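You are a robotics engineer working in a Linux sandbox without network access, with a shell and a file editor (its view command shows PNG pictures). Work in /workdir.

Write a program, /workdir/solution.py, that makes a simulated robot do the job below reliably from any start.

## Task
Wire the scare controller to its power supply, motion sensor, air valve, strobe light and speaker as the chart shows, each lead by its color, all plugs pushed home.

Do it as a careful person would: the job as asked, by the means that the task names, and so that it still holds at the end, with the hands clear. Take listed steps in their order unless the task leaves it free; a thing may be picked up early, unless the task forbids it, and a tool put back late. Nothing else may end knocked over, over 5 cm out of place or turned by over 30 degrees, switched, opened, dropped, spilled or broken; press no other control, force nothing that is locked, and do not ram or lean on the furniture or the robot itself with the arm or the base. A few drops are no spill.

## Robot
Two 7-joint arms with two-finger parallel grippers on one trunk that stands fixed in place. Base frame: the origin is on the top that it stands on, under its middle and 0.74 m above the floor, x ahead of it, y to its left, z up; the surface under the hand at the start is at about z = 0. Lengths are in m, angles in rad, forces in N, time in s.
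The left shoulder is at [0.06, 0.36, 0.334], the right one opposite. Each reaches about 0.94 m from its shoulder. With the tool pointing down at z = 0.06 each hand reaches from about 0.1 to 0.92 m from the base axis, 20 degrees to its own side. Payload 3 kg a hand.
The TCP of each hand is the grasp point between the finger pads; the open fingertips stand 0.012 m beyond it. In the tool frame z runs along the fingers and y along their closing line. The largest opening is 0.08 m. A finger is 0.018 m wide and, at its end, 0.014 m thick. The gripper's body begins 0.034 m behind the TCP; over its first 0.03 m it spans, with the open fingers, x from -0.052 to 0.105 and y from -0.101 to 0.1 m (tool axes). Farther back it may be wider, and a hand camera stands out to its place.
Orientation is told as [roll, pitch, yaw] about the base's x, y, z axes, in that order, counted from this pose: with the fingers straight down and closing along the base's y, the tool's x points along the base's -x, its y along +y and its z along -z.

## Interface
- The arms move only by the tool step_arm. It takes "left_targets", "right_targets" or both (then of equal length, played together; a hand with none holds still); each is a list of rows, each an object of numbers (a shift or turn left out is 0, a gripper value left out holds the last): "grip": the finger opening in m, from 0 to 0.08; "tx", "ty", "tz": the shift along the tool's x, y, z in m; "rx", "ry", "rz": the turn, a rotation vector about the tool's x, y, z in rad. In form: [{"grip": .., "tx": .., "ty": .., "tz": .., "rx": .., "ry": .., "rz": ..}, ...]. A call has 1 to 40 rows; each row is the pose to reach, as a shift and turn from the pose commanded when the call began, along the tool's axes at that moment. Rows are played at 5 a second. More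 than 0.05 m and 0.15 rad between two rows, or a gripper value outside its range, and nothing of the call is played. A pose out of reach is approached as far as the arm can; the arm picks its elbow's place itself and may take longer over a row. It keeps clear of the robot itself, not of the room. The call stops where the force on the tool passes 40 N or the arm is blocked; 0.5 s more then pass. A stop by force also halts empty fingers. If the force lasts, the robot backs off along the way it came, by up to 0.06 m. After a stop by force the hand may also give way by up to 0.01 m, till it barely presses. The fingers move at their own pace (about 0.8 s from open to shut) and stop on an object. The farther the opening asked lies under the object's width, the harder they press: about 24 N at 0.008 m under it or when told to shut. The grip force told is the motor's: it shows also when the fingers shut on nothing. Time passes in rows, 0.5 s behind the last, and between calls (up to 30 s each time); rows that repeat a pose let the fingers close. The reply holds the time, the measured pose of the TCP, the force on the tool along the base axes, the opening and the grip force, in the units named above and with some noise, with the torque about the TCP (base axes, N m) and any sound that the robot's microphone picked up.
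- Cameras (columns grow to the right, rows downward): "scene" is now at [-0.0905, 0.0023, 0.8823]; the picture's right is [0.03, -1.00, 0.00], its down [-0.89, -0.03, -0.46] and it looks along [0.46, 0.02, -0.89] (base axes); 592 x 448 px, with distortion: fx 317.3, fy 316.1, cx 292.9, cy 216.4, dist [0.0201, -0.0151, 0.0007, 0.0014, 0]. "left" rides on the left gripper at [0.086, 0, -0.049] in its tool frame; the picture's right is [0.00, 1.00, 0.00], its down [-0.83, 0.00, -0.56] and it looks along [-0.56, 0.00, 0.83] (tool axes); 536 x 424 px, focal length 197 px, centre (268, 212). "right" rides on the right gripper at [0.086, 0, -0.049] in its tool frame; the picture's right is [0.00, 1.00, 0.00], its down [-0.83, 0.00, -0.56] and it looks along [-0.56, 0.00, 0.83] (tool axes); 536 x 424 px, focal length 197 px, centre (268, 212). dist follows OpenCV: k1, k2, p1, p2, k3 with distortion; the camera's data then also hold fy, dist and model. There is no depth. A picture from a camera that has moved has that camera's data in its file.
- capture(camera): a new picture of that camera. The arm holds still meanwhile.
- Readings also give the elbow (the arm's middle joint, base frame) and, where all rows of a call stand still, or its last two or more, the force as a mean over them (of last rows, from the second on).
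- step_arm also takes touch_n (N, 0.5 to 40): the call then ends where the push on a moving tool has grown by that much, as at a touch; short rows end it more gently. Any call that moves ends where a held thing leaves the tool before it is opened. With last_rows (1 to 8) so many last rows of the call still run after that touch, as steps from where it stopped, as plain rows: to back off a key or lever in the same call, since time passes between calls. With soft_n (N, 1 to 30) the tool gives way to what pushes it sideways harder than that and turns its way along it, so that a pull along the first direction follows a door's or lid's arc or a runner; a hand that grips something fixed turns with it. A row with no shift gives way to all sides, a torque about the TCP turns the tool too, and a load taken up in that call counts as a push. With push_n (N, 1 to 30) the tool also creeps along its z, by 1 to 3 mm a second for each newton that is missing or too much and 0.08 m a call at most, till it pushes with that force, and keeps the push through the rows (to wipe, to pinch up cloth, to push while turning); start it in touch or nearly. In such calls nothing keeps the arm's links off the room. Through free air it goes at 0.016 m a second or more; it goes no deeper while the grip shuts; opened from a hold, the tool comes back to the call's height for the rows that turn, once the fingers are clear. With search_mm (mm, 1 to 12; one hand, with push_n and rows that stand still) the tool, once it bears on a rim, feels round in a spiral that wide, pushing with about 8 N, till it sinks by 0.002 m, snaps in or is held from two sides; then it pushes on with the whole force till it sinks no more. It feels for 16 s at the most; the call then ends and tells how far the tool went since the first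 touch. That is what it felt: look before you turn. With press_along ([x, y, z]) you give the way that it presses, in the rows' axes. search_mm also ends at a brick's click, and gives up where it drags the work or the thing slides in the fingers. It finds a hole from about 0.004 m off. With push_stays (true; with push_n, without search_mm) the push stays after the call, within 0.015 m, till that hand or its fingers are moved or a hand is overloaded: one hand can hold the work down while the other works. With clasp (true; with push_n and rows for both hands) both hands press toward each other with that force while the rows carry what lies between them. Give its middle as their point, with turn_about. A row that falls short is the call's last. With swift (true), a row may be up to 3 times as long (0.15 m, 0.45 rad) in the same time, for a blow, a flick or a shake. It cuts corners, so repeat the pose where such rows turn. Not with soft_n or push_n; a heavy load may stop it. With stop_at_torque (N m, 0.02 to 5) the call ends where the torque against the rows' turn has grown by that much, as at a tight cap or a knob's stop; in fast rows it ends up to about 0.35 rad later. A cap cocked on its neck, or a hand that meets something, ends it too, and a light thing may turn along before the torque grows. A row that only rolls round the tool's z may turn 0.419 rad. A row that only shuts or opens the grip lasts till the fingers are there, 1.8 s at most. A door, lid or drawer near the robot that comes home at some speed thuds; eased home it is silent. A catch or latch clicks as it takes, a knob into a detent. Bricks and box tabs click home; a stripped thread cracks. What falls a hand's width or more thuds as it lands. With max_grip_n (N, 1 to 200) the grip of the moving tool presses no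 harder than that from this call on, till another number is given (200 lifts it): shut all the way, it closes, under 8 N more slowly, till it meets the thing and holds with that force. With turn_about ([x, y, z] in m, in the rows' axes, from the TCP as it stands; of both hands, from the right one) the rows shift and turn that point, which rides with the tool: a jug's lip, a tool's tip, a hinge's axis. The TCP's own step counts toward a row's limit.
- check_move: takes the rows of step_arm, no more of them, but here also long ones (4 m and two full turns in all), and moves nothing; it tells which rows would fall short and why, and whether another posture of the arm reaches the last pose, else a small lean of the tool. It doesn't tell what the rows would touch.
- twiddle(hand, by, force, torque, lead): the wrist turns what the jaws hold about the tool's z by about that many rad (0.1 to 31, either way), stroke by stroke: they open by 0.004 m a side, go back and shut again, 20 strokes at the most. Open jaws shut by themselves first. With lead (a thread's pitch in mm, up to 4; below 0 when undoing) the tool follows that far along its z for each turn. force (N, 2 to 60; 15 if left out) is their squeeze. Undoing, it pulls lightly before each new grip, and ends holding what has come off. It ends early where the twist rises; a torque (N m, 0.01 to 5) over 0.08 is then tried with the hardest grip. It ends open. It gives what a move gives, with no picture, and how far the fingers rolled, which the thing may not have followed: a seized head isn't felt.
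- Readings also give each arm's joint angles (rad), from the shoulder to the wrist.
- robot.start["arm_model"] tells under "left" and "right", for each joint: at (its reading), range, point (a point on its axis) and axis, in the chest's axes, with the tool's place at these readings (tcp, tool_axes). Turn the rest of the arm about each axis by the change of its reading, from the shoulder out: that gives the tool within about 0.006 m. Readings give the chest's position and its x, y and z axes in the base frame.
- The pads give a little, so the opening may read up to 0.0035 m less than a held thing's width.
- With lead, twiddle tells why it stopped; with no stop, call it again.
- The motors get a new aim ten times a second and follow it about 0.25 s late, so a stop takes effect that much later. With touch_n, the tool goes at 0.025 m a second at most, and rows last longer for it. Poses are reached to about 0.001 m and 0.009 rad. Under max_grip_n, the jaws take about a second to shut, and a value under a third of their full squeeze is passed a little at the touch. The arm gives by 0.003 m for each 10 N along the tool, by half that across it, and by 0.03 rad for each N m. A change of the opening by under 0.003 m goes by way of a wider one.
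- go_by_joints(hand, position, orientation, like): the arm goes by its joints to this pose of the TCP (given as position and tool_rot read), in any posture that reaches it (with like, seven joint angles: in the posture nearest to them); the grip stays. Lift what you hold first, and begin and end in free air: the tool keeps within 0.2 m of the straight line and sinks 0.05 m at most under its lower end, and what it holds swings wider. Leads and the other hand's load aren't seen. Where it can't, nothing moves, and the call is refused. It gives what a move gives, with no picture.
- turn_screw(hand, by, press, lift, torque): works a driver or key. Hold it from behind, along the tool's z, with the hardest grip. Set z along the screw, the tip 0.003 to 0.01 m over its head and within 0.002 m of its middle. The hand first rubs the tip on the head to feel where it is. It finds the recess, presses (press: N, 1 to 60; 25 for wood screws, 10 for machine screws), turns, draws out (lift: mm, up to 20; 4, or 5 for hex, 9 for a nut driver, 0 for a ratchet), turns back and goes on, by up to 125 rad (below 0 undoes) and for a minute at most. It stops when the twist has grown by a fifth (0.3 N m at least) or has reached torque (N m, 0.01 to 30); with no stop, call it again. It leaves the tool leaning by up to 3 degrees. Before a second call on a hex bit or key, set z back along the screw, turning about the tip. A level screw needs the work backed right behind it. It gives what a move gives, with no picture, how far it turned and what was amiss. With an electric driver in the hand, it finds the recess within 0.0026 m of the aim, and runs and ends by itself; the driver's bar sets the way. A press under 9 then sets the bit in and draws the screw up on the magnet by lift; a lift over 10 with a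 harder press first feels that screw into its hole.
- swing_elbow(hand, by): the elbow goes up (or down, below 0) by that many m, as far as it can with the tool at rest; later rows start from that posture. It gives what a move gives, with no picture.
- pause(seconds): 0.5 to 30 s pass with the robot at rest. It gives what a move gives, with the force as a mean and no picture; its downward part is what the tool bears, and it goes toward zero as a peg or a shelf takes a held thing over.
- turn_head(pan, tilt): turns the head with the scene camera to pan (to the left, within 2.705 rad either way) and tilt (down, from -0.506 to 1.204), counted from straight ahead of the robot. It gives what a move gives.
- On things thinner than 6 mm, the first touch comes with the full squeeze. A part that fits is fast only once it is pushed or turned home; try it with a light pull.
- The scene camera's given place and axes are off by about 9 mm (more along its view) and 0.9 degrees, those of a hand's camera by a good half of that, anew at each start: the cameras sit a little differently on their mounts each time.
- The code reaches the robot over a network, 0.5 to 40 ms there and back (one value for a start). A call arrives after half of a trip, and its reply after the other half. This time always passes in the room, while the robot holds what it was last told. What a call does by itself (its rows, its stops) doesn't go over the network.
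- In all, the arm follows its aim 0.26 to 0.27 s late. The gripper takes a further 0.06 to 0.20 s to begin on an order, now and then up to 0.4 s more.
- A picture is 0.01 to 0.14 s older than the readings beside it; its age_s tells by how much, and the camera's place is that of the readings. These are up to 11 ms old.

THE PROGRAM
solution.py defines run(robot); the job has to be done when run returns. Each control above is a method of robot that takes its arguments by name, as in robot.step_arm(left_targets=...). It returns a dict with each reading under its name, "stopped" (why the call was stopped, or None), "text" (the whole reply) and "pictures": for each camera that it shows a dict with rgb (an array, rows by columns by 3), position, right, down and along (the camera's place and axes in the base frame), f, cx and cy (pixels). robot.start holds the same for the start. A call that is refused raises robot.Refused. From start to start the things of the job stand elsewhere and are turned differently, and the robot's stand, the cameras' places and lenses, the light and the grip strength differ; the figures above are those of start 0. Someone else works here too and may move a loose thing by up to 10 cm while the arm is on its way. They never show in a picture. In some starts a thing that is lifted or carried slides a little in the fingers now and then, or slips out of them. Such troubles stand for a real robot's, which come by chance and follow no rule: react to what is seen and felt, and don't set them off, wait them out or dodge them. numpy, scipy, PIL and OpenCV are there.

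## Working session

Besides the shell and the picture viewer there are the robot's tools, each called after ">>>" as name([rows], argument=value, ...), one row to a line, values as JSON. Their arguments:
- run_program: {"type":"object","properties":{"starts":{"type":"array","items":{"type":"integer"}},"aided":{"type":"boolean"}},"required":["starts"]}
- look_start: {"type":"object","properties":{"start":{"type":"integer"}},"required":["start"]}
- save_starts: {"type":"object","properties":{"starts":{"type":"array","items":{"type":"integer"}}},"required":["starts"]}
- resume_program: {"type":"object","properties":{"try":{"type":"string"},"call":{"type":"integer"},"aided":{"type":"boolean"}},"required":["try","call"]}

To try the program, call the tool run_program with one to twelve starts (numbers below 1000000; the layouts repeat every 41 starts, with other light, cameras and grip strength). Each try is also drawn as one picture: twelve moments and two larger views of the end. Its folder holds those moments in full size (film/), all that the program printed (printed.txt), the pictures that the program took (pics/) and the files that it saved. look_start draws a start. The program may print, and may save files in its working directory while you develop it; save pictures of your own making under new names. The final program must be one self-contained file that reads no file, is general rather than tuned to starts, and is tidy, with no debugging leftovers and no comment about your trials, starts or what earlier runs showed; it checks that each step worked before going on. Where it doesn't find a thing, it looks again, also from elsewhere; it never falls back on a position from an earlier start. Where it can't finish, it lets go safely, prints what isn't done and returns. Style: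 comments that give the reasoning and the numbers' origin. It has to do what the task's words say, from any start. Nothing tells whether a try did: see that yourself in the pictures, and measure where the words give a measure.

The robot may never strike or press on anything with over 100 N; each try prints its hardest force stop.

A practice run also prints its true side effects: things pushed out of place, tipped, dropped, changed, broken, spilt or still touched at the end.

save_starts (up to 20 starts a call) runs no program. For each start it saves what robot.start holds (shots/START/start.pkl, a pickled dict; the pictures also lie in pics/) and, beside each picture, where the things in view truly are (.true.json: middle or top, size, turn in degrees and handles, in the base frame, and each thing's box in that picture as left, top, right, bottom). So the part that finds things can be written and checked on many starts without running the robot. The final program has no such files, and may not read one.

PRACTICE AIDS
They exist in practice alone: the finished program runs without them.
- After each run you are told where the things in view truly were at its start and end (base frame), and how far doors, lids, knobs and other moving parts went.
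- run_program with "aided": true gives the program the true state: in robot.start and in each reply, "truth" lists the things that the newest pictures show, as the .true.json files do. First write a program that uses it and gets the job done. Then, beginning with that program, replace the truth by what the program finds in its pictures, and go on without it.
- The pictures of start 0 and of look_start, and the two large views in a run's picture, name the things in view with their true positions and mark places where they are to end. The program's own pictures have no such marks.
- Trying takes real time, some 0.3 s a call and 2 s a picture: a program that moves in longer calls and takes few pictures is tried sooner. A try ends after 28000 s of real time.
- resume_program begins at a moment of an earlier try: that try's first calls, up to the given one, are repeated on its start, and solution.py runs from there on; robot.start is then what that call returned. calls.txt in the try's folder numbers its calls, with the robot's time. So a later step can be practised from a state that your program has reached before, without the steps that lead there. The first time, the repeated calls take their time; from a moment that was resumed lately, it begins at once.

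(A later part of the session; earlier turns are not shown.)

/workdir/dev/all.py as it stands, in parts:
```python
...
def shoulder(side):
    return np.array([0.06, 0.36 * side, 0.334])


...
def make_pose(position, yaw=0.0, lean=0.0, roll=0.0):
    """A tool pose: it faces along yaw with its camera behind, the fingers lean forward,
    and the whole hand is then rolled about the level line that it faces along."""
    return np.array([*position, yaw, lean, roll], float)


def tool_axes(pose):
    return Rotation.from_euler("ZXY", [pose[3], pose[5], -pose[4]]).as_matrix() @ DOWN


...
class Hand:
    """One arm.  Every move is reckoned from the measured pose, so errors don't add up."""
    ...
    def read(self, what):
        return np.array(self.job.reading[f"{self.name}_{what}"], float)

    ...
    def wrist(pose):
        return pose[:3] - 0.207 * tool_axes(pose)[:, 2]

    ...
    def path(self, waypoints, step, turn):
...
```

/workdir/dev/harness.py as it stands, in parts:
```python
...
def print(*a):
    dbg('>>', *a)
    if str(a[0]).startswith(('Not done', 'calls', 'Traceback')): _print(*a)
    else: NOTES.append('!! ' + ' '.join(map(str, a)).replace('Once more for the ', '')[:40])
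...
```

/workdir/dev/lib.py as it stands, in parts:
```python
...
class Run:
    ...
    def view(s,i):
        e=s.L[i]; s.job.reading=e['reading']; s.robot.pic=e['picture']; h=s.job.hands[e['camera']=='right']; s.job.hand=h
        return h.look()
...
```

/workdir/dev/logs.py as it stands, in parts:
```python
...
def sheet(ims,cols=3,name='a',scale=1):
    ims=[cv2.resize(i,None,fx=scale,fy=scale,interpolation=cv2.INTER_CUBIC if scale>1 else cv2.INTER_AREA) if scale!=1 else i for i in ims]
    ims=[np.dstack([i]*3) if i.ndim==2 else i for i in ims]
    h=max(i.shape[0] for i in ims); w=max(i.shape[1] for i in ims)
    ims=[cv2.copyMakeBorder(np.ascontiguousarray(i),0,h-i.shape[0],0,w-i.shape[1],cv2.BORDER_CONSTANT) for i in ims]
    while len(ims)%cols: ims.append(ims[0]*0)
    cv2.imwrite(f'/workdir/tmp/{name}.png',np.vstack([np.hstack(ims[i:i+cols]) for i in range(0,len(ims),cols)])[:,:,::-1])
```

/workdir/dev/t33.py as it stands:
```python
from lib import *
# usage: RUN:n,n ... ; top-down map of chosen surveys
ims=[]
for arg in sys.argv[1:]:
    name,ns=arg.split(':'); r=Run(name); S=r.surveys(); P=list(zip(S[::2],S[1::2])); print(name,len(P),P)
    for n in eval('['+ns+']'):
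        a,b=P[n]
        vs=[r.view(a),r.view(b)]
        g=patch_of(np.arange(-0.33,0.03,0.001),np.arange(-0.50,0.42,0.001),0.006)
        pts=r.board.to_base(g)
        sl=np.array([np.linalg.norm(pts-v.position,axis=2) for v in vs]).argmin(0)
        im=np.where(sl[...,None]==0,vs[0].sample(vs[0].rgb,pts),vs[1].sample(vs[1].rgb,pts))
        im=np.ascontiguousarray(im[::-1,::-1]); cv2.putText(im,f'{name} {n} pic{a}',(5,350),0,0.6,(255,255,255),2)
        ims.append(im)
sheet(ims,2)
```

```bash
cd /workdir/runs; for s in 14 17 21 22 23; do echo "== $s"; grep -E '^(==|>>)' 019_start$s/log.txt | cut -c1-120 | awk '{printf "%s; ", $0} END {print ""}' | sed 's/== step //g; s/>> Once more for the/!!/g' | cut -c1-2600; done
```

```text
== 14
50.6 yellow 1 along r move 2.17; 84.3 yellow 1 across r in 3.18; 137.2 yellow 2 askew l move 2.34; !! yellow lead: it snagged on something; 170.4 yellow 2 cable r move 4.57; !! yellow lead: a finger landed on something; 196.7 yellow 2 cable r move 5.94; !! yellow lead: a finger landed on something; 226.1 yellow 2 cable r move 6.63; !! yellow lead: a finger landed on something; 251.5 red 7 along l move 2.07; 295.5 red 7 across l in 0.72; 351.3 red 6 across r in 1.18; == missed [-6.  2. -1.]; !! red lead: the plug did not go in; 401.4 red 6 askew r move 1.83; 435.4 red 6 across r in 0.5; 482.1 green 4 across r in 0.48; 536.9 green 9 along l move 1.41; 569.2 green 9 across l in 0.52; 617.3 blue 8 across l in 0.46; 681.2 blue 5 cable l move 2.87; !! blue lead: a finger landed on something; 725.3 blue 5 cable l move 4.34; !! blue lead: a finger landed on something; 759.1 blue 5 across r in 5.18; == no top view; 807.0 black 0 across r in 1.01; !! black lead: the arm can't make that move; 826.7 black 3 across l in 0.36; !! black lead: the arm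 can't make that move; == no top view; 835.4 black 0 along r move 1.36; 880.7 black 0 along r move 1.61; 921.8 black 0 across r in 1.58; 971.8 black 3 across r in 1.21; 1023.7 yellow 2 cable r move 5.83; !! yellow lead: it snagged on something; 1061.0 yellow 2 cable r move 6.61; !! yellow lead: it snagged on something; 1093.3 yellow 2 cable r move 6.8; !! yellow lead: it snagged on something; 1129.5 yellow 2 across r in 5.09; !! yellow lead: the fingers shut to 0.0026 m; 1156.3 yellow 2 askew r move 8.99; !! yellow lead: it snagged on something; 1185.7 yellow 2 across r in 6.33; !! yellow lead: it snagged on something; 1218.4 yellow 2 across r in 7.83; !! yellow lead: it snagged on something; >> Not done: the black plug for socket 1 from the left has not been pressed home.; >> Not done: the yellow plug for socket 2 from the left has not been pressed home.; >> Not done: the yellow plug for socket 3 from the left is not plugged in.; >> Not done: the black plug for socket 4 from the left has not been pressed home.; >> Not done: the green plug for socket 5 from the left has not been pressed home.; >> Not done: the blue plug for socket 6 from the left has not been pressed home.; >> Not done: the red plug for socket 7 from the left has not been pressed home.; >> Not done: the red plug for socket 8 from the left has not been pressed home.; >> Not done: the blue plug for socket 9 from the left has not been pressed home.; >> Not done: the green plug for socket 10 from the left has not been pressed home.; >> calls 695 checks 31 real 
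== 17
48.6 yellow 1 along r move 1.63; 79.0 yellow 1 across r in 0.0; 130.8 yellow 2 across l in 1.21; 195.4 blue 5 across r in 0.82; 251.8 blue 8 across l in 0.55; 304.1 red 7 across l in 0.29; 353.6 red 6 across r in 0.29; 420.8 green 4 across r in 0.87; 484.2 green 9 across l in 0.29; 541.2 black 0 across r in 0.13; !! black lead: the arm can't make that move; 560.0 black 3 along l move 1.67; 601.0 black 3 across l in 0.23; == no top view; 656.7 black 0 cable r move 1.92; 694.8 black 0 across r in 1.81; !! black lead: the arm can't make that move; 708.5 black 0 cable r move 2.08; !! black lead: the arm can't make that move; 722.3 black 0 askew r move 2.53; 756.7 black 0 along r move 1.98; 794.7 black 0 along r move 2.2; 832.7 black 0 along r move 2.47; 869.5 black 0 reversed r move 2.51; 909.6 black 0 across r in 3.05; >> All ten plugs sit where the chart shows them, and each was pressed home.; >> calls 571 checks 21 real s 1139 clock 1067.1 elbow -0.3645; 
== 21
49.7 yellow 1 along r move 1.35; 80.2 yellow 1 across r in 3.06; 129.7 yellow 2 along r move 1.88; 176.6 yellow 2 across l in 0.34; 241.3 green 9 along l move 1.6; 276.2 green 9 across l in 3.39; 321.2 green 4 along l move 2.41; 361.9 green 4 across r in 0.06; 410.4 red 7 along l move 2.04; !! red lead: a pose is out of reach; 460.3 red 7 askew l move 2.66; 505.2 red 7 across l in 3.84; 560.8 red 6 along l move 6.23; 606.5 red 6 across r in 0.0; 666.5 blue 8 along l move 1.53; 703.6 blue 8 across l in 0.38; 758.2 blue 5 cable r move 3.1; 790.6 blue 5 across r in 0.29; 841.9 black 0 across r in 0.66; !! black lead: the arm can't make that move; 860.5 black 3 across l in 0.28; 924.0 black 0 along r move 1.42; !! black lead: the arm can't make that move; 945.2 black 0 cable r move 2.09; 979.7 black 0 reversed r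 move 1.42; 1020.6 black 0 reversed r move 1.65; 1061.6 black 0 across r in 1.52; >> All ten plugs sit where the chart shows them, and each was pressed home.; >> calls 648 checks 24 real s 1329 clock 1215.3 elbow -0.5073; 
== 22
49.0 yellow 1 along r move 1.65; 82.6 yellow 1 across r in 0.25; 135.2 yellow 2 across l in 0.66; 199.4 blue 8 along l move 1.88; 249.2 blue 8 across l in 0.69; 304.9 blue 5 cable l move 2.93; 343.7 blue 5 across l in 0.64; == no top view; 389.3 black 3 across l in 0.95; == missed [ 9. -0. -5.]; == missed [ 9. -0. -5.]; !! black lead: the plug has tipped too far in the fingers; 520.2 black 0 across r in 0.76; 593.3 black 3 cable r move 2.95; 628.1 black 3 across r in 0.5; 675.4 green 9 across l in 0.03; !! green lead: a finger landed on something; 700.3 green 9 reversed l move 0.98; 744.5 green 9 across l in 0.5; 800.5 green 4 cable l move 2.88; 836.4 green 4 across r in 1.01; 888.4 red 6 across r in 0.27; 946.2 red 7 across l in 0.68; >> All ten plugs sit where the chart shows them, and each was pressed home.; >> calls 549 checks 18 real s 1262 clock 1103.6 elbow -0.3647; 
== 23
50.2 blue 8 along l move 1.85; 85.9 blue 5 along r move 1.88; 120.5 blue 5 across r in 0.2; 175.5 blue 8 across l in 0.54; 226.8 yellow 1 along r move 1.27; 259.9 yellow 1 across r in 3.0; 301.3 yellow 2 along l move 1.81; 345.2 yellow 2 across l in 0.36; 410.6 black 0 across r in 3.27; 470.3 black 3 cable r move 2.55; 507.7 red 6 cable r move 2.48; 541.7 red 6 along r move 1.71; 577.3 red 6 across r in 0.0; 630.9 red 7 across r in 0.56; 689.3 green 9 across l in 0.37; 741.2 green 4 cable r move 2.04; 778.9 green 4 across r in 0.12; 825.1 black 3 reversed r move 1.27; 864.9 black 3 across l in 0.56; >> All ten plugs sit where the chart shows them, and each was pressed home.;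 >> calls 553 checks 19 real s 1137 clock 1019.6 elbow -0.3996; 
```

```bash
cd /workdir/dev; python3 t33.py 019_start14:0,4,8,10,12,14,16,18 2>&1 | tail -3; cat logs.py | head -40
```

```text
019_start14 31 [(12, 13), (16, 17), (21, 22), (26, 27), (31, 32), (37, 38), (43, 44), (48, 49), (54, 55), (60, 61), (65, 66), (71, 72), (77, 78), (82, 83), (88, 89), (94, 95), (100, 101), (106, 107), (113, 114), (115, 116), (118, 119), (122, 123), (127, 128), (133, 134), (139, 140), (143, 144), (149, 150), (154, 155), (160, 161), (166, 167), (171, 172)]
import pickle,cv2,numpy as np
np.set_printoptions(suppress=True,precision=4,linewidth=200)
def load_log(run):
    L=pickle.load(open(f'/workdir/runs/{run}/log.pkl','rb'))
    for e in L:
        if e[0]=='capture': e[2]['picture']['rgb']=cv2.imdecode(e[2]['picture']['rgb'],1)
    return [e[2] for e in L]
def sheet(ims,cols=3,name='a',scale=1):
    ims=[cv2.resize(i,None,fx=scale,fy=scale,interpolation=cv2.INTER_CUBIC if scale>1 else cv2.INTER_AREA) if scale!=1 else i for i in ims]
    ims=[np.dstack([i]*3) if i.ndim==2 else i for i in ims]
    h=max(i.shape[0] for i in ims); w=max(i.shape[1] for i in ims)
    ims=[cv2.copyMakeBorder(np.ascontiguousarray(i),0,h-i.shape[0],0,w-i.shape[1],cv2.BORDER_CONSTANT) for i in ims]
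    while len(ims)%cols: ims.append(ims[0]*0)
    cv2.imwrite(f'/workdir/tmp/{name}.png',np.vstack([np.hstack(ims[i:i+cols]) for i in range(0,len(ims),cols)])[:,:,::-1])
```

View /workdir/tmp/a.png

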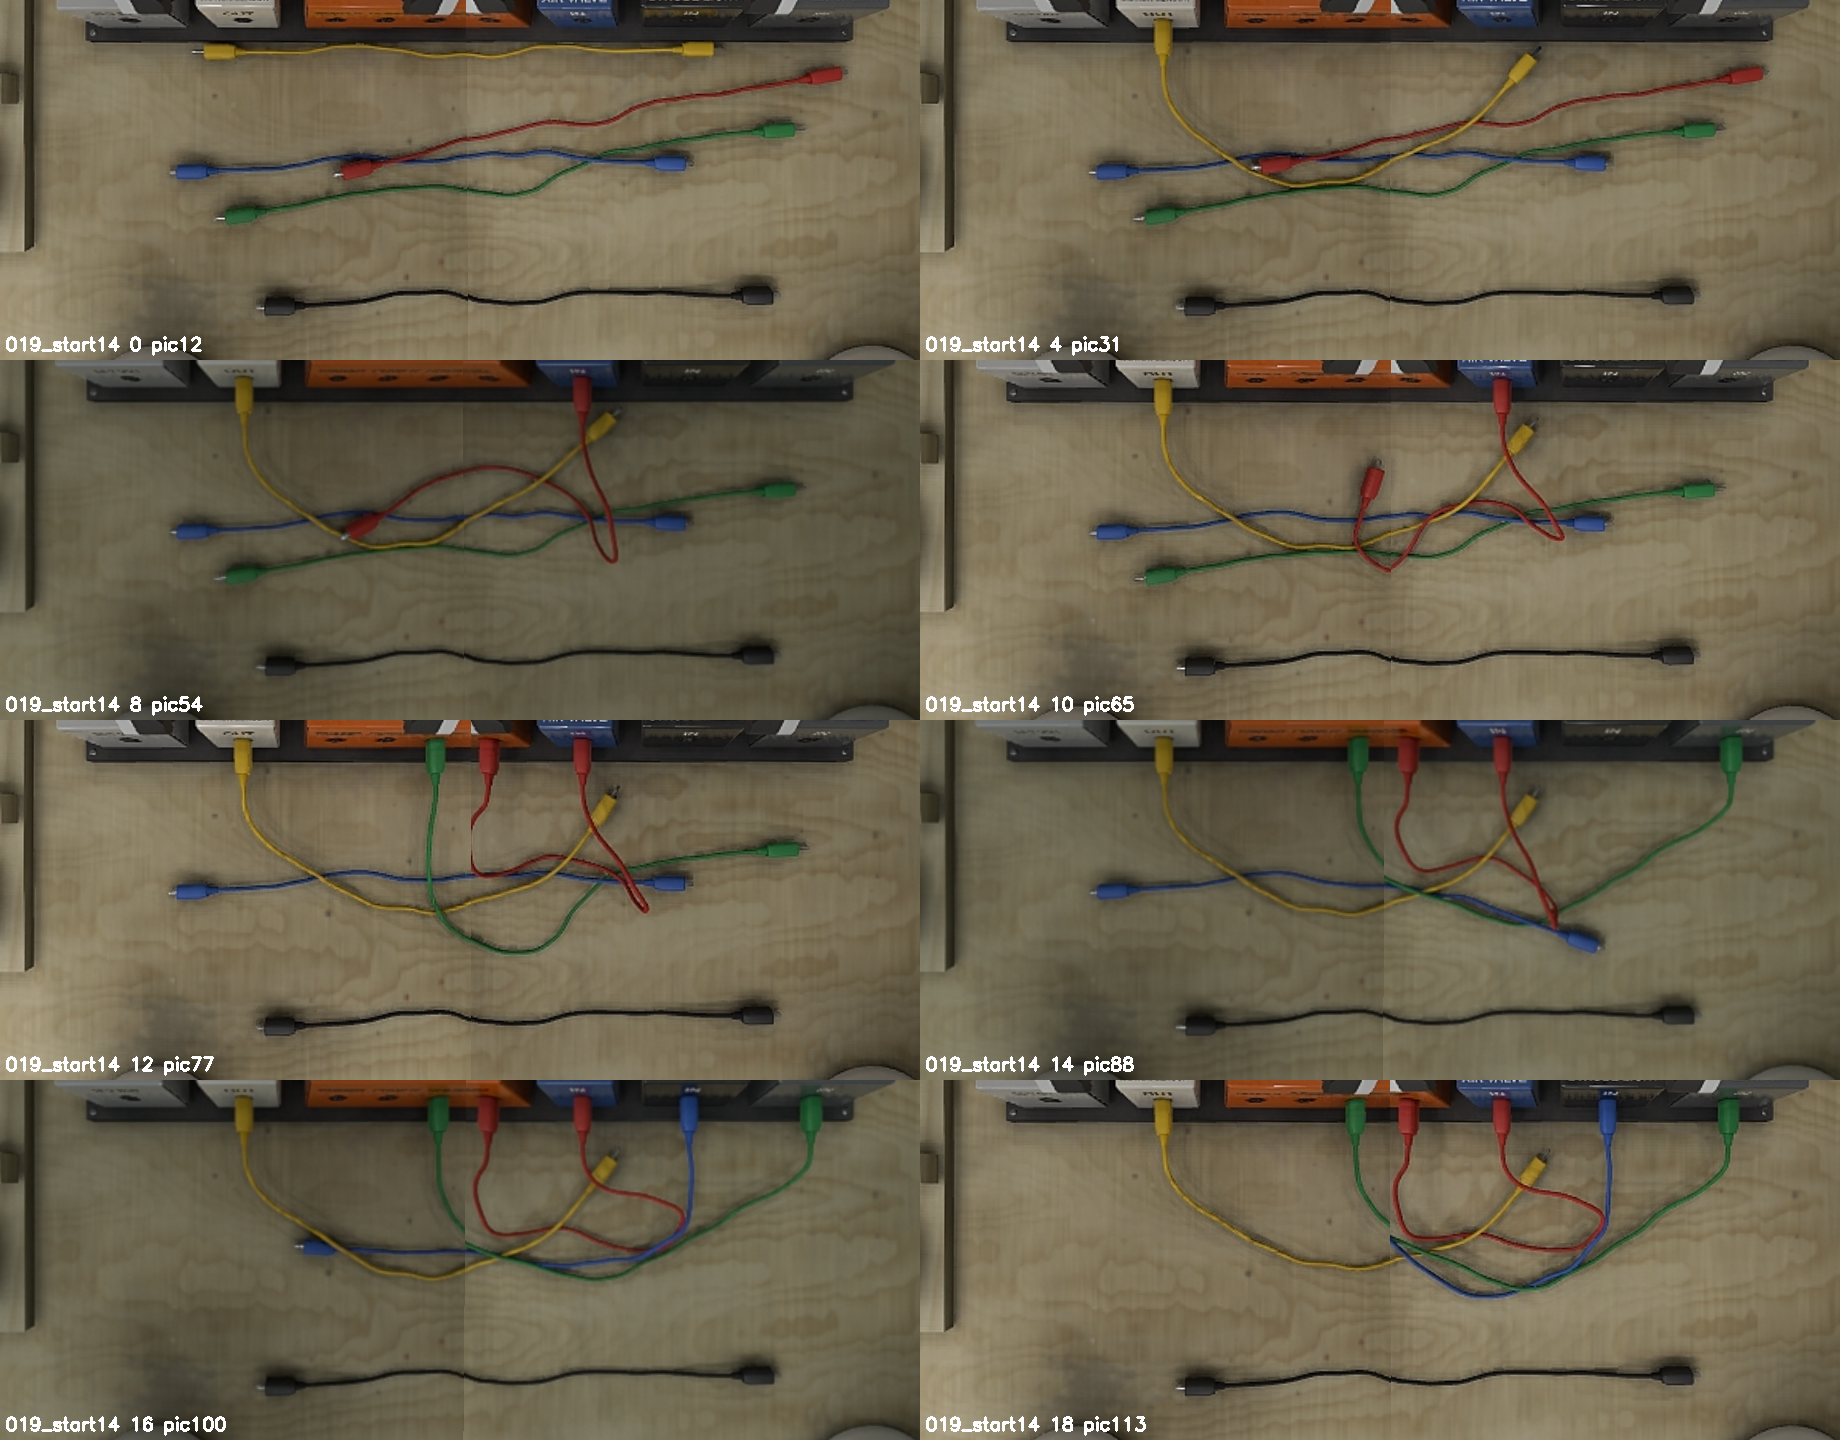

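```bash
cd /workdir/runs; awk '/== step 137.2/,/== step 251.5/' 019_start14/log.txt | grep -v -E 'picture|ELBOW' | cut -c1-250 | head -90
```

```text
== step 137.2 yellow 2 askew l move 2.34
Grasp(hand=<<run_path>.Hand object at 0x7f2fb07dda90>, kind='askew', turn=0.7853981633974483, lean=0.4, opening=np.float64(0.04), low=0.003, offset=(0.0055, 0.0), cost=np.float64(1.0250000000000001)) -0.24086101597589504 0.0
    #82 l t=142.8 [0.4141, -0.079, 0.1091] [0.0, -0.401, -0.241] F [0.4, 0.6, 1.2] w 0.0402    
aim 1 [ 0.423  -0.0811  0.0079] [-57.2475   0.5037] m0.89 c0.00 ERR [-0.9  0.7  0.9] tilt 90/89 yaw -148.0
    #84 l t=144.2 [0.4109, -0.0791, 0.049] [0.002, -0.4, -0.218] F [-0.2, 1.0, -0.4] w 0.0402    
aim 2 [ 0.4232 -0.0812  0.0075] [-58.6613   1.0374] m0.88 c0.00 ERR [-0.8  0.8  0.6] tilt 90/89 yaw -148.0
    #86 l t=145.1 [0.4138, -0.0787, 0.0356] [0.002, -0.4, -0.236] F [-0.7, -0.2, 0.6] w 0.0402    
    #87 l t=147.7 [0.413, -0.0799, 0.0178] [0.0, -0.4, -0.236] F [0.2, 0.8, 0.6] w 0.0402 {'touch_n': 3.0}   
    #88 l t=148.6 [0.4054, -0.0843, 0.0202] [-0.01, -0.4, -0.26] F [-15.2, -3.9, 6.9] w 0.0154    
    #89 l t=149.6 [0.404, -0.0848, 0.0239] [-0.01, -0.394, -0.264] F [-5.0, 1.2, 3.9] w 0.013 {'touch_n': 4.0} stopped in row 1 (left hand): the force on the tool changed by as much as was asked; the commanded pose now li  
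>> Once more for the yellow lead: it snagged on something
    #90 l t=151.0 [0.4043, -0.0843, 0.0311] [-0.01, -0.396, -0.262] F [-5.7, -0.7, -1.0] w 0.013 {'touch_n': 12.0}   
    #91 l t=152.7 [0.4042, -0.0837, 0.0257] [-0.009, -0.394, -0.264] F [-4.1, 0.8, 0.9] w 0.0129 {'touch_n': 4.0} stopped in row 6 (left hand): the force on the tool changed by as much as was asked; the commanded pose now li  
    #92 l t=154.1 [0.4041, -0.0835, 0.0256] [-0.009, -0.394, -0.264] F [1.2, 0.1, 0.4] w 0.0208    
    #93 l t=155.8 [0.4055, -0.081, 0.2197] [-0.009, -0.403, -0.257] F [1.0, 0.0, 0.5] w 0.0208    
    #94 l t=157.9 [0.4203, -0.1247, 0.2199] [0.002, 0.593, -0.005] F [0.6, -0.7, -0.3] w 0.0208    J [0.625, 0.543, 0.216, 1.602, 0.316, 1.435, 0.717]
    #95 l t=159.1 [0.4207, -0.1237, 0.2204] [0.002, 0.593, 0.004] F [0.5, -0.1, 0.3] w 0.0801    
    #97 l t=161.9 [0.4183, 0.2241, 0.2202] [0.0, 0.593, 0.004] F [0.5, -0.8, -0.1] w 0.0801    
option yellow 2 [ 0.4122 -0.0879  0.007 ] -41 m0.82 c0.00 pinned 0.04 False (4.67, 'cable', 'right', array([ 0.1927,  0.0617,  0.012 , -0.5983,  0.    ,  0.    ]))
    #99 l t=166.7 [0.4998, 0.3292, 0.5494] [-0.002, 0.0, -0.003] F [-0.5, 0.5, -0.2] w 0.0801    J [0.073, -0.34, -0.003, 1.873, 0.0, 1.609, 0.066]
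    #100 r t=168.5 [0.4199, -0.06, 0.3001] [-0.002, 0.0, 0.004] F [0.9, -0.2, -0.2] w 0.08    J [0.661, -0.197, 0.033, 2.381, 0.005, 0.96, 0.688]
    #101 r t=170.4 [0.4563, -0.0879, 0.1389] [0.0, 0.597, -0.004] F [0.4, 0.4, -0.3] w 0.08    
option yellow 2 [ 0.4116 -0.0878  0.007 ] -41 m0.85 c0.00 pinned 0.04 False (4.57, 'cable', 'right', array([ 0.1927,  0.0618,  0.012 , -0.5998,  0.    ,  0.    ]))
== step 170.4 yellow 2 cable r move 4.57
Grasp(hand=<<run_path>.Hand object at 0x7f2fb07aec10>, kind='cable', turn=0.5, lean=0.0, opening=np.float64(0.026), low=0.0, offset=(0.0, 0.0), cost=np.float64(1.2424291902383817)) -0.37258650014993044 0.0
    #104 r t=175.4 [0.3658, -0.0423, 0.1037] [0.003, -0.004, -0.371] F [-0.5, -0.9, 0.3] w 0.0263    
    #106 r t=176.8 [0.3634, -0.0425, 0.0427] [0.0, -0.002, -0.371] F [0.2, 0.0, 0.0] w 0.0263    
    #108 r t=177.7 [0.3646, -0.0423, 0.0284] [0.0, -0.002, -0.371] F [0.1, 0.4, 0.0] w 0.0263    
    #109 r t=179.7 [0.3647, -0.043, 0.0162] [-0.002, 0.007, -0.372] F [0.2, 0.0, 1.8] w 0.0263 {'touch_n': 3.0} stopped in row 8 (right hand): the force on the tool changed by as much as was asked; the commanded pose now l  
>> Once more for the yellow lead: a finger landed on something
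    #110 r t=181.4 [0.3631, -0.0444, 0.2193] [-0.002, 0.005, -0.372] F [-0.4, 0.4, -0.3] w 0.0263    
    #111 r t=183.3 [0.4209, -0.1247, 0.2202] [0.0, 0.595, 0.002] F [-0.1, 1.1, 0.0] w 0.0263    J [0.506, 0.117, -0.04, 2.199, 0.264, 1.375, 0.339]
    #112 r t=184.5 [0.4207, -0.1243, 0.2198] [0.0, 0.595, 0.0] F [0.0, -0.7, -0.4] w 0.08    
    #114 r t=187.2 [0.4226, 0.222, 0.2189] [0.0, 0.595, 0.0] F [-0.1, -0.2, -0.5] w 0.08    
option yellow 2 [ 0.412  -0.0875  0.007 ] -40 m0.81 c0.00 pinned 0.04 False (5.65, 'cable', 'right', array([ 0.2049,  0.0615,  0.012 , -0.624 ,  0.    ,  0.    ]))
    #116 r t=192.5 [0.4535, -0.0889, 0.1401] [0.0, 0.595, 0.0] F [0.0, 0.6, 0.7] w 0.08    
option yellow 2 [ 0.4117 -0.0878  0.007 ] -41 m0.86 c0.00 pinned 0.04 False (5.66, 'cable', 'right', array([ 0.2051,  0.0617,  0.012 , -0.6262,  0.    ,  0.    ]))
    #118 r t=196.7 [0.3955, -0.0228, 0.1408] [0.0, 0.594, 0.0] F [0.2, -0.6, -0.1] w 0.08    
option yellow 2 [ 0.4117 -0.0878  0.007 ] -41 m0.86 c0.00 pinned 0.04 False (5.94, 'cable', 'right', array([0.2073, 0.1037, 0.012 , 2.3888, 0.    , 0.    ]))
== step 196.7 yellow 2 cable r move 5.94
Grasp(hand=<<run_path>.Hand object at 0x7f2fb07aec10>, kind='cable', turn=3.141592653589793, lean=0.0, opening=np.float64(0.015), low=0.0, offset=(0.0, 0.0), cost=np.float64(1.1429000042903585)) 1.950852705830763 0.0
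    #121 r t=203.9 [0.339, 0.0026, 0.1029] [0.0, 0.004, 1.948] F [-1.3, -0.1, 0.0] w 0.0154    
    #123 r t=205.3 [0.3384, 0.0008, 0.0444] [-0.004, -0.002, 1.948] F [0.5, -0.2, -0.2] w 0.0154    
    #125 r t=206.1 [0.3365, 0.0005, 0.0284] [0.0, -0.002, 1.953] F [0.2, -0.7, 1.5] w 0.0154    
    #126 r t=208.1 [0.3376, 0.0012, 0.0162] [0.0, -0.002, 1.952] F [0.1, 0.2, 0.8] w 0.0154 {'touch_n': 3.0} stopped in row 7 (right hand): the force on the tool changed by as much as was asked; the commanded pose now l  
>> Once more for the yellow lead: a finger landed on something
    #127 r t=210.0 [0.3369, 0.0018, 0.2209] [0.0, -0.002, 1.952] F [0.7, 0.3, -0.1] w 0.0154    
    #128 r t=212.6 [0.4207, -0.1241, 0.2201] [0.002, 0.593, 0.0] F [0.0, 0.0, 0.4] w 0.0154    J [0.478, 0.117, -0.01, 2.201, 0.264, 1.372, 0.344]
    #129 r t=213.7 [0.4207, -0.125, 0.2199] [0.002, 0.593, 0.0] F [-0.9, 0.5, 0.3] w 0.0799    
    #131 r t=216.5 [0.4191, 0.2207, 0.218] [-0.004, 0.595, -0.002] F [-0.3, -0.2, 0.0] w 0.0799    
option yellow 2 [ 0.412  -0.0876  0.007 ] -41 m0.82 c0.00 pinned 0.04 False (6.15, 'cable', 'right', array([ 0.205 ,  0.0615,  0.012 , -0.6242,  0.    ,  0.    ]))
    #133 r t=221.9 [0.4574, -0.0873, 0.1414] [-0.002, 0.593, -0.003] F [0.3, -0.4, -0.2] w 0.0799    
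option yellow 2 [ 0.4116 -0.0879  0.007 ] -41 m0.85 c0.00 pinned 0.04 True (6.09, 'cable', 'right', array([ 0.2058,  0.0613,  0.012 , -0.6272,  0.    ,  0.    ]))
    #135 r t=226.1 [0.396, -0.0261, 0.1396] [-0.004, 0.595, -0.004] F [0.1, -0.1, 0.4] w 0.0799    
option yellow 2 [ 0.4116 -0.0879  0.007 ] -41 m0.85 c0.00 pinned 0.04 True (6.63, 'cable', 'right', array([ 0.2663,  0.0431,  0.012 , -0.734 ,  0.    ,  0.    ]))
== step 226.1 yellow 2 cable r move 6.63
Grasp(hand=<<run_path>.Hand object at 0x7f2fb07aec10>, kind='cable', turn=0.5, lean=0.0, opening=np.float64(0.026), low=0.0, offset=(0.0, 0.0), cost=np.float64(1.3302461816695974)) -0.5761130614029897 0.0
    #138 r t=231.3 [0.3472, -0.0175, 0.1011] [0.005, 0.003, -0.572] F [-0.5, -0.1, -0.6] w 0.0258    
    #140 r t=232.7 [0.3467, -0.0189, 0.0437] [-0.005, 0.002, -0.572] F [0.0, 0.0, 0.4] w 0.0258    
    #142 r t=233.5 [0.349, -0.0188, 0.0293] [0.004, -0.002, -0.581] F [0.1, 0.9, 0.5] w 0.0258    
    #143 r t=235.9 [0.349, -0.0185, 0.0162] [0.002, -0.002, -0.576] F [-0.5, -0.7, 1.0] w 0.0258 {'touch_n': 3.0} stopped in row 9 (right hand): the force on the tool changed by as much as was asked; the commanded pose now l  
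>> Once more for the yellow lead: a finger landed on something
    #144 r t=237.6 [0.3492, -0.0189, 0.2185] [0.004, -0.002, -0.576] F [0.1, -0.2, -0.6] w 0.0258    
    #145 r t=239.8 [0.4208, -0.1246, 0.2203] [0.003, 0.592, 0.003] F [-0.7, -0.4, -0.7] w 0.0258    J [0.506, 0.117, -0.04, 2.201, 0.264, 1.374, 0.339]
    #146 r t=241.0 [0.4199, -0.1243, 0.2193] [0.002, 0.592, 0.002] F [-0.3, 0.9, 0.3] w 0.08    
    #148 r t=243.7 [0.4223, 0.2191, 0.2204] [-0.005, 0.593, -0.002] F [-0.3, 0.4, 0.4] w 0.08    
option red 6 [0.3163 0.1592 0.007 ] 99 m0.88 c0.00 pinned None False (5.89, 'across', 'right', None)
option red 7 [ 0.404  -0.308   0.0069] -80 m0.87 c0.00 pinned None False (1.85, 'along', 'left', array([ 0.3019, -0.3051,  0.0214,  0.1693,  0.25  ,  0.    ]))
    #150 r t=251.5 [0.4451, -0.3075, 0.1386] [-0.003, 0.597, -0.007] F [0.4, 0.3, -0.7] w 0.08    
option red 6 [0.3163 0.1592 0.007 ] 99 m0.88 c0.00 pinned None False (5.89, 'across', 'right', None)
option red 7 [ 0.4041 -0.3077  0.007 ] -80 m0.89 c0.00 pinned None False (2.07, 'along', 'left', array([ 0.3019, -0.3051,  0.0215,  0.176 ,  0.25  ,  0.    ]))
== step 251.5 red 7 along l move 2.07
```

```bash
cd /workdir/dev; cat t34.py; python3 t34.py 'finger landed' 019_start14 019_start22 2>&1 | tail
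```

```text
from lib import *
# for every step that ended with the given trouble: the newest top view before it, with grasp (white) and stop (magenta)
pat=sys.argv[1]; ims=[]
for name in sys.argv[2:]:
    r=Run(name); T=r.txt
    for k,l in enumerate(T):
        if l.startswith('>>') and pat in l:
            s=max(i for i in range(k) if T[i].startswith('== step'))
            pic=[int(re.search(r'picture (\d+)',x).group(1)) for x in T[:s] if re.search(r'#\d+ picture',x)][-1]
            P=[np.array(re.search(r'\[([^\]]*)\]',x).group(1).split(','),float) for x in T[s:k] if 'touch_n' in x]
            if not P: continue
            v=r.view(pic); c=P[0]
            g=patch_of(np.arange(-0.13,0.13,0.0006)+c[0],np.arange(-0.16,0.16,0.0006)+c[1],0.008)
            im=np.ascontiguousarray(v.sample(v.rgb,g)[::-1,::-1]); im=np.clip(im*1.4,0,255).astype(np.uint8)
            px=lambda p:(int((0.16-(p[1]-c[1]))/0.0006),int((0.13-(p[0]-c[0]))/0.0006))
            cv2.circle(im,px(P[0]),7,(255,255,255),1); cv2.arrowedLine(im,px(P[0]),px(P[-1]),(255,0,255),1)
            cv2.putText(im,name+' '+' '.join(T[s].split()[3:8]),(5,425),0,0.55,(255,255,255),2); ims.append(im)
sheet(ims[:12],3)
```

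```bash
cd /workdir/dev; awk '/== step 170.4/,/== step 251.5/' ../runs/019_start14/log.txt | grep picture | tr '\n' ' '; cat > t35.py <<'E'
from lib import *
r=Run(sys.argv[1]); ims=[]
for i in eval(sys.argv[2]):
    v=r.view(i); im=np.ascontiguousarray(np.clip(v.rgb*1.3,0,255).astype(np.uint8)); cv2.putText(im,str(i),(5,20),0,0.7,(255,255,255),2); ims.append(im)
sheet(ims,3)
E
python3 t35.py 019_start14 '[29,30,35,36,41,42]'
```

```text
    #105 picture 29 right     #107 picture 30 right     #113 picture 31 right     #115 picture 32 right     #117 picture 33 right     #119 picture 34 right     #122 picture 35 right     #124 picture 36 right     #130 picture 37 right     #132 picture 38 right     #134 picture 39 right     #136 picture 40 right     #139 picture 41 right     #141 picture 42 right     #147 picture 43 right     #149 picture 44 right     #151 picture 45 right 
```

View /workdir/tmp/a.png

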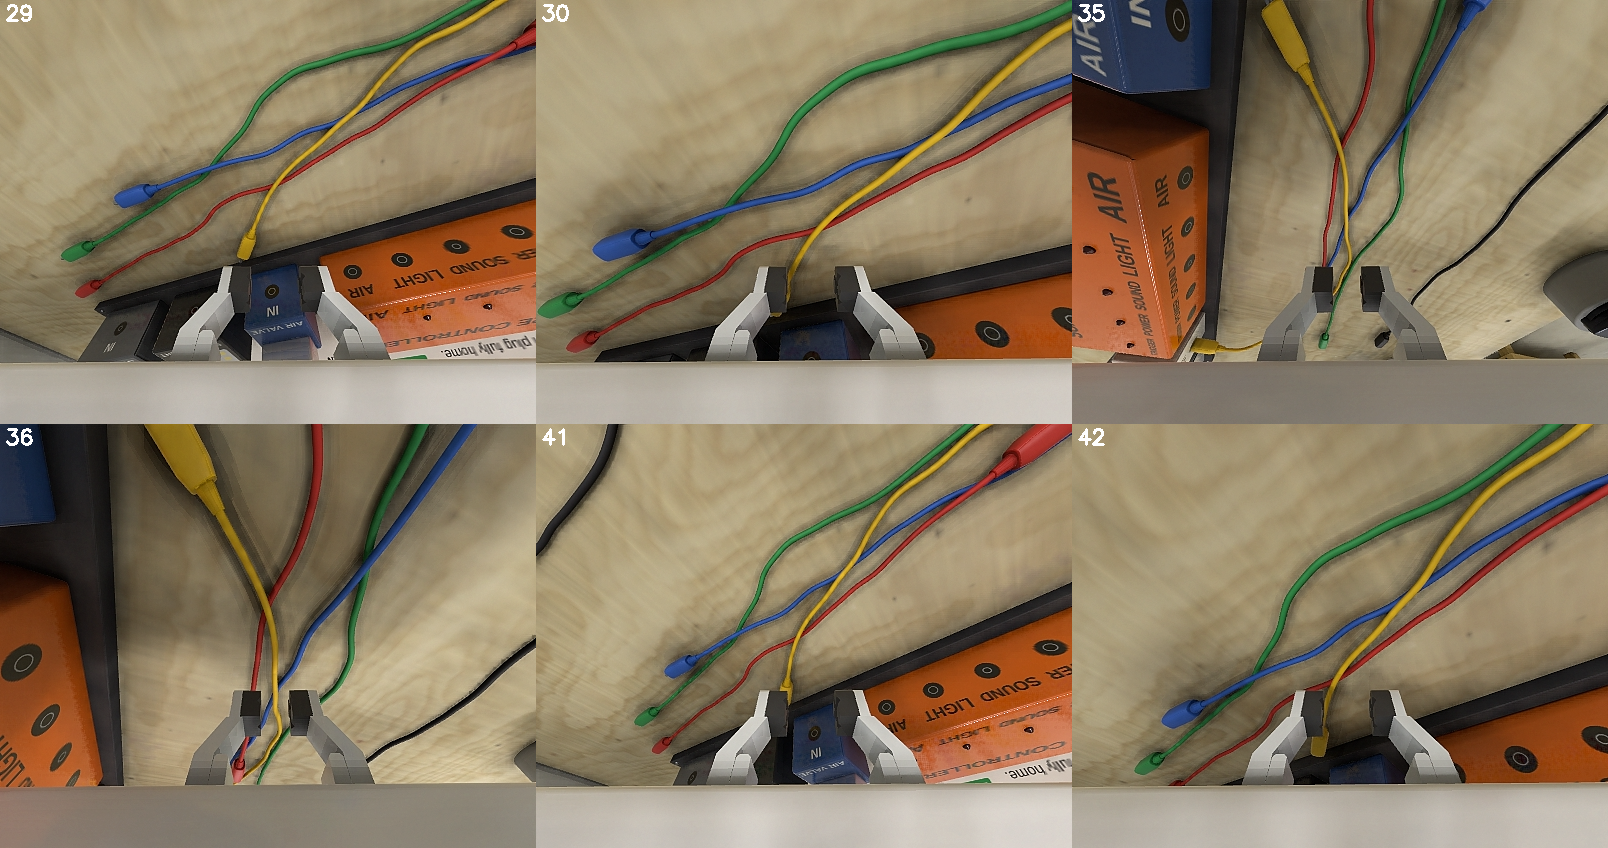

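```bash
cd /workdir/dev; mkdir -p old8; cp p*.py old8/; cat > t36.py <<'E'
from lib import *
import glob,os
# poses near the other arm's base: failures of check_move and successes
for d in sorted(glob.glob('/workdir/runs/01[789]_*')):
    T=open(d+'/log.txt').read().split('\n'); name=os.path.basename(d)
    S=[i for i,l in enumerate(T) if l.startswith('== step')]
    for a,b in zip(S,S[1:]+[len(T)]):
        w=T[a].split(); col,sock,kind,h=w[3:7]
        opt=[l for l in T[:a] if l.startswith(f'option {col} {sock} ')][-1]
        c=np.array(re.search(r'\[([^\]]*)\]',opt).group(1).split(),float)
        lean=float(re.search(r'lean=([\d.]+)',T[a+1]).group(1)); yaw=float(T[a+1].split()[-2])
        fail=any("can't make" in l for l in T[a:b])
        side=1 if h=='l' else -1
        pose=make_pose([c[0],c[1],0.02],yaw,lean)
        wr=Hand.wrist(pose); dw=np.linalg.norm((wr-shoulder(-side))[:2]); dt=np.linalg.norm((pose[:3]-shoulder(-side))[:2])
        cam=pose[:3]+tool_axes(pose)@[0.105,0,-0.05]
        if kind!='cable' and (fail or dt<0.2 or dw<0.22 or c[0]<0.2):
            print(name,col,sock,kind,h,w[7],c[:2].round(3),'yaw %.2f lean %.2f'%(yaw,lean),'wrist-osh %.3f tcp-osh %.3f wrist-mast %.3f'%(dw,dt,np.linalg.norm(wr[:2])),'FAIL' if fail else '')
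        elif fail: print(name,col,sock,kind,h,'FAIL')
E
python3 t36.py
```

```text
017_start0 black 0 cable l FAIL
017_start0 green 9 across l move [ 0.187 -0.209] yaw -1.71 lean 0.26 wrist-osh 0.244 tcp-osh 0.198 wrist-mast 0.250 
017_start0 blue 5 along r move [0.43  0.172] yaw -0.00 lean 0.40 wrist-osh 0.345 tcp-osh 0.415 wrist-mast 0.389 FAIL
017_start0 black 0 across r move [0.144 0.156] yaw 2.12 lean 0.26 wrist-osh 0.273 tcp-osh 0.220 wrist-mast 0.204 
017_start0 green 4 along r move [0.262 0.329] yaw 2.24 lean 0.09 wrist-osh 0.218 tcp-osh 0.204 wrist-mast 0.417 
017_start0 blue 8 across l in [ 0.192 -0.219] yaw -1.38 lean 0.26 wrist-osh 0.229 tcp-osh 0.193 wrist-mast 0.247 
017_start0 black 3 across l move [ 0.195 -0.199] yaw -2.81 lean 0.26 wrist-osh 0.257 tcp-osh 0.210 wrist-mast 0.305 
017_start0 green 9 across l move [ 0.176 -0.153] yaw -1.87 lean 0.26 wrist-osh 0.289 tcp-osh 0.237 wrist-mast 0.217 
017_start0 green 9 across l in [ 0.158 -0.134] yaw -2.07 lean 0.26 wrist-osh 0.300 tcp-osh 0.247 wrist-mast 0.203 
017_start0 black 3 across l move [ 0.196 -0.238] yaw -2.53 lean 0.26 wrist-osh 0.236 tcp-osh 0.183 wrist-mast 0.317 
017_start0 black 0 across r move [0.154 0.116] yaw 2.16 lean 0.26 wrist-osh 0.314 tcp-osh 0.262 wrist-mast 0.197 
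017_start20 yellow 2 across l in [ 0.215 -0.258] yaw -2.39 lean 0.09 wrist-osh 0.203 tcp-osh 0.185 wrist-mast 0.335 
017_start20 yellow 1 across r move [0.17  0.148] yaw 2.12 lean 0.26 wrist-osh 0.293 tcp-osh 0.239 wrist-mast 0.223 
017_start20 yellow 1 across r in [0.145 0.085] yaw 2.60 lean 0.26 wrist-osh 0.329 tcp-osh 0.288 wrist-mast 0.199 
017_start3 green 9 across l in [ 0.168 -0.14 ] yaw -2.24 lean 0.26 wrist-osh 0.298 tcp-osh 0.245 wrist-mast 0.224 
017_start3 red 7 across l in [ 0.184 -0.207] yaw -1.58 lean 0.26 wrist-osh 0.241 tcp-osh 0.197 wrist-mast 0.240 
017_start3 green 9 along l move [ 0.11  -0.081] yaw -3.95 lean 0.09 wrist-osh 0.273 tcp-osh 0.284 wrist-mast 0.155 
017_start3 green 9 across l in [ 0.139 -0.116] yaw -2.30 lean 0.09 wrist-osh 0.274 tcp-osh 0.257 wrist-mast 0.183 
017_start3 green 9 across l in [ 0.125 -0.059] yaw -2.66 lean 0.26 wrist-osh 0.344 tcp-osh 0.308 wrist-mast 0.175 
017_start3 green 9 across l in [ 0.195 -0.004] yaw -2.95 lean 0.26 wrist-osh 0.411 tcp-osh 0.380 wrist-mast 0.247 
017_start3 green 9 across l in [0.148 0.09 ] yaw -4.03 lean 0.35 wrist-osh 0.417 tcp-osh 0.458 wrist-mast 0.196 FAIL
017_start3 green 9 along r move [0.149 0.09 ] yaw 3.82 lean 0.09 wrist-osh 0.279 tcp-osh 0.285 wrist-mast 0.192 
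017_start3 green 9 across r in [0.2   0.094] yaw 1.58 lean 0.17 wrist-osh 0.332 tcp-osh 0.301 wrist-mast 0.208 
017_start57 blue 5 across r in [0.194 0.009] yaw 2.03 lean 0.17 wrist-osh 0.410 tcp-osh 0.375 wrist-mast 0.210 
017_start57 green 9 across l move [ 0.185 -0.144] yaw -2.86 lean 0.26 wrist-osh 0.290 tcp-osh 0.249 wrist-mast 0.269 
017_start57 yellow 2 across l in [ 0.18 -0.22] yaw -1.99 lean 0.26 wrist-osh 0.236 tcp-osh 0.185 wrist-mast 0.265 
017_start57 red 7 across l in [ 0.165 -0.191] yaw -1.10 lean 0.26 wrist-osh 0.231 tcp-osh 0.199 wrist-mast 0.201 
017_start57 green 9 across l move [ 0.175 -0.073] yaw -3.59 lean 0.26 wrist-osh 0.310 tcp-osh 0.310 wrist-mast 0.243 
017_start57 green 4 across r in [0.247 0.228] yaw 0.26 lean 0.26 wrist-osh 0.199 tcp-osh 0.229 wrist-mast 0.290 
017_start57 green 9 across r in [ 0.184 -0.047] yaw 2.69 lean 0.26 wrist-osh 0.463 tcp-osh 0.425 wrist-mast 0.242 FAIL
017_start57 black 0 across r in [0.194 0.101] yaw 1.27 lean 0.26 wrist-osh 0.332 tcp-osh 0.292 wrist-mast 0.186 
018_start1 black 3 along l move [ 0.196 -0.131] yaw 0.16 lean 0.09 wrist-osh 0.255 tcp-osh 0.266 wrist-mast 0.223 
018_start1 black 3 across l in [ 0.162 -0.129] yaw -1.45 lean 0.26 wrist-osh 0.300 tcp-osh 0.253 wrist-mast 0.173 
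018_start10 blue 5 across r in [0.194 0.12 ] yaw 2.45 lean 0.26 wrist-osh 0.324 tcp-osh 0.274 wrist-mast 0.250 
018_start10 yellow 2 across l in [ 0.168 -0.063] yaw -2.49 lean 0.09 wrist-osh 0.332 tcp-osh 0.316 wrist-mast 0.190 
018_start10 green 4 across r in [0.266 0.418] yaw 1.73 lean 0.26 wrist-osh 0.214 tcp-osh 0.213 wrist-mast 0.457 
018_start10 green 9 across l in [ 0.135 -0.168] yaw -1.16 lean 0.26 wrist-osh 0.246 tcp-osh 0.206 wrist-mast 0.165 
018_start10 red 6 along r move [0.192 0.359] yaw 3.21 lean 0.33 wrist-osh 0.198 tcp-osh 0.132 wrist-mast 0.446 FAIL
018_start10 red 6 across r in [0.23  0.322] yaw 2.72 lean 0.26 wrist-osh 0.226 tcp-osh 0.174 wrist-mast 0.410 
018_start11 black 0 across r in [0.107 0.13 ] yaw 1.77 lean 0.26 wrist-osh 0.288 tcp-osh 0.235 wrist-mast 0.141 
018_start11 black 0 across r in [0.107 0.13 ] yaw 1.77 lean 0.26 wrist-osh 0.288 tcp-osh 0.235 wrist-mast 0.141 
018_start24 black 3 across l in [ 0.165 -0.228] yaw -1.69 lean 0.26 wrist-osh 0.216 tcp-osh 0.169 wrist-mast 0.245 
018_start24 black 0 along r move [0.238 0.293] yaw 2.46 lean 0.09 wrist-osh 0.208 tcp-osh 0.190 wrist-mast 0.378 
018_start57 green 9 across l move [ 0.177 -0.106] yaw -3.20 lean 0.26 wrist-osh 0.304 tcp-osh 0.280 wrist-mast 0.255 
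018_start57 green 9 across r in [ 0.184 -0.07 ] yaw 2.75 lean 0.35 wrist-osh 0.495 tcp-osh 0.448 wrist-mast 0.268 FAIL
018_start57 green 9 reversed l move [ 0.184 -0.07 ] yaw -0.39 lean 0.26 wrist-osh 0.319 tcp-osh 0.316 wrist-mast 0.144 
018_start57 green 9 reversed l move [ 0.182 -0.037] yaw -0.86 lean 0.26 wrist-osh 0.374 tcp-osh 0.345 wrist-mast 0.147 
018_start57 red 7 along l move [ 0.254 -0.374] yaw -3.09 lean 0.25 wrist-osh 0.246 tcp-osh 0.195 wrist-mast 0.481 
018_start6 red 7 cable l FAIL
018_start6 black 0 across r in [0.184 0.228] yaw 1.68 lean 0.26 wrist-osh 0.226 tcp-osh 0.182 wrist-mast 0.258 
018_start7 blue 8 across l in [ 0.185 -0.213] yaw -2.00 lean 0.26 wrist-osh 0.244 tcp-osh 0.193 wrist-mast 0.265 
018_start8 black 0 across r in [0.188 0.107] yaw 1.56 lean 0.26 wrist-osh 0.331 tcp-osh 0.283 wrist-mast 0.195 
018_start8 black 3 across l in [ 0.189 -0.062] yaw -1.97 lean 0.26 wrist-osh 0.379 tcp-osh 0.325 wrist-mast 0.211 
018_start8 green 4 across r in [0.179 0.042] yaw 1.98 lean 0.26 wrist-osh 0.392 tcp-osh 0.339 wrist-mast 0.200 
018_start9 red 7 across l in [ 0.292 -0.367] yaw -0.99 lean 0.26 wrist-osh 0.206 tcp-osh 0.232 wrist-mast 0.416 
018_start9 black 3 along l move [ 0.218 -0.381] yaw -2.98 lean 0.25 wrist-osh 0.208 tcp-osh 0.159 wrist-mast 0.459 
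018_start9 black 3 across l in [ 0.291 -0.351] yaw -1.12 lean 0.26 wrist-osh 0.215 tcp-osh 0.231 wrist-mast 0.404 
019_start11 black 0 along r move [0.152 0.049] yaw 3.19 lean 0.09 wrist-osh 0.330 tcp-osh 0.325 wrist-mast 0.178 
019_start11 black 0 across r in [0.17 0.11] yaw 1.49 lean 0.26 wrist-osh 0.321 tcp-osh 0.273 wrist-mast 0.175 
019_start13 red 7 along l move [ 0.213 -0.288] yaw -2.70 lean 0.09 wrist-osh 0.188 tcp-osh 0.169 wrist-mast 0.362 
019_start13 black 0 across r in [0.141 0.191] yaw 1.62 lean 0.26 wrist-osh 0.238 tcp-osh 0.188 wrist-mast 0.199 
019_start13 black 3 across l in [ 0.184 -0.04 ] yaw -1.76 lean 0.26 wrist-osh 0.395 tcp-osh 0.343 wrist-mast 0.194 
019_start14 black 0 across r in [0.176 0.235] yaw 1.60 lean 0.26 wrist-osh 0.214 tcp-osh 0.171 wrist-mast 0.254 FAIL
019_start14 black 3 across l in [ 0.186 -0.242] yaw -1.55 lean 0.26 wrist-osh 0.212 tcp-osh 0.173 wrist-mast 0.264 FAIL
019_start14 black 0 along r move [0.177 0.234] yaw 3.16 lean 0.25 wrist-osh 0.209 tcp-osh 0.172 wrist-mast 0.328 
019_start14 black 0 along r move [0.201 0.208] yaw 3.19 lean 0.09 wrist-osh 0.220 tcp-osh 0.208 wrist-mast 0.303 
019_start15 green 9 across l in [ 0.199 -0.236] yaw -1.70 lean 0.26 wrist-osh 0.229 tcp-osh 0.186 wrist-mast 0.276 
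019_start15 black 3 across l in [ 0.143 -0.206] yaw -1.58 lean 0.26 wrist-osh 0.223 tcp-osh 0.175 wrist-mast 0.210 
019_start15 black 0 across r in [0.167 0.194] yaw 1.55 lean 0.26 wrist-osh 0.244 tcp-osh 0.198 wrist-mast 0.217 
019_start17 green 9 across l in [ 0.164 -0.176] yaw -1.28 lean 0.26 wrist-osh 0.251 tcp-osh 0.211 wrist-mast 0.195 
019_start17 black 0 across r in [0.109 0.177] yaw 1.81 lean 0.26 wrist-osh 0.243 tcp-osh 0.189 wrist-mast 0.174 FAIL
019_start17 black 3 along l move [ 0.224 -0.288] yaw -2.89 lean 0.09 wrist-osh 0.198 tcp-osh 0.179 wrist-mast 0.372 
019_start17 black 0 across r in [0.126 0.215] yaw 1.52 lean 0.26 wrist-osh 0.208 tcp-osh 0.160 wrist-mast 0.203 FAIL
019_start17 black 0 cable r FAIL
019_start17 black 0 askew r move [0.126 0.215] yaw 2.30 lean 0.33 wrist-osh 0.224 tcp-osh 0.159 wrist-mast 0.237 
019_start17 black 0 along r move [0.156 0.213] yaw 3.00 lean 0.40 wrist-osh 0.237 tcp-osh 0.175 wrist-mast 0.311 
019_start17 black 0 along r move [0.182 0.201] yaw 2.84 lean 0.09 wrist-osh 0.216 tcp-osh 0.200 wrist-mast 0.279 
019_start18 green 9 along l move [ 0.286 -0.254] yaw 0.16 lean 0.25 wrist-osh 0.201 tcp-osh 0.249 wrist-mast 0.352 
019_start18 black 0 along r move [0.119 0.096] yaw 3.31 lean 0.09 wrist-osh 0.272 tcp-osh 0.270 wrist-mast 0.169 
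019_start18 black 0 across r in [0.124 0.148] yaw 1.72 lean 0.26 wrist-osh 0.274 tcp-osh 0.222 wrist-mast 0.163 
019_start18 black 3 across l in [ 0.189 -0.132] yaw -1.66 lean 0.26 wrist-osh 0.311 tcp-osh 0.262 wrist-mast 0.209 
019_start19 red 7 along l move [ 0.246 -0.299] yaw -2.99 lean 0.09 wrist-osh 0.214 tcp-osh 0.196 wrist-mast 0.397 
019_start19 red 6 across r in [0.194 0.156] yaw 1.64 lean 0.26 wrist-osh 0.291 tcp-osh 0.243 wrist-mast 0.223 
019_start19 black 0 across r in [0.172 0.102] yaw 1.56 lean 0.26 wrist-osh 0.331 tcp-osh 0.281 wrist-mast 0.178 
019_start19 black 3 across l in [ 0.182 -0.096] yaw -1.83 lean 0.26 wrist-osh 0.343 tcp-osh 0.291 wrist-mast 0.201 
019_start21 black 0 across r in [0.189 0.261] yaw 1.64 lean 0.35 wrist-osh 0.216 tcp-osh 0.162 wrist-mast 0.271 FAIL
019_start21 black 3 across l in [ 0.198 -0.216] yaw -1.54 lean 0.26 wrist-osh 0.240 tcp-osh 0.200 wrist-mast 0.255 
019_start21 black 0 along r move [0.191 0.301] yaw 2.75 lean 0.40 wrist-osh 0.224 tcp-osh 0.144 wrist-mast 0.379 FAIL
019_start4 black 3 across l in [0.183 0.044] yaw -1.49 lean 0.09 wrist-osh 0.440 tcp-osh 0.422 wrist-mast 0.192 
019_start4 green 9 across l in [ 0.143 -0.159] yaw -0.41 lean 0.26 wrist-osh 0.225 tcp-osh 0.217 wrist-mast 0.167 
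019_start4 red 7 across l in [ 0.113 -0.187] yaw -1.58 lean 0.26 wrist-osh 0.232 tcp-osh 0.181 wrist-mast 0.176 
019_start6 black 0 across r in [0.185 0.226] yaw 1.68 lean 0.26 wrist-osh 0.228 tcp-osh 0.183 wrist-mast 0.258 
```

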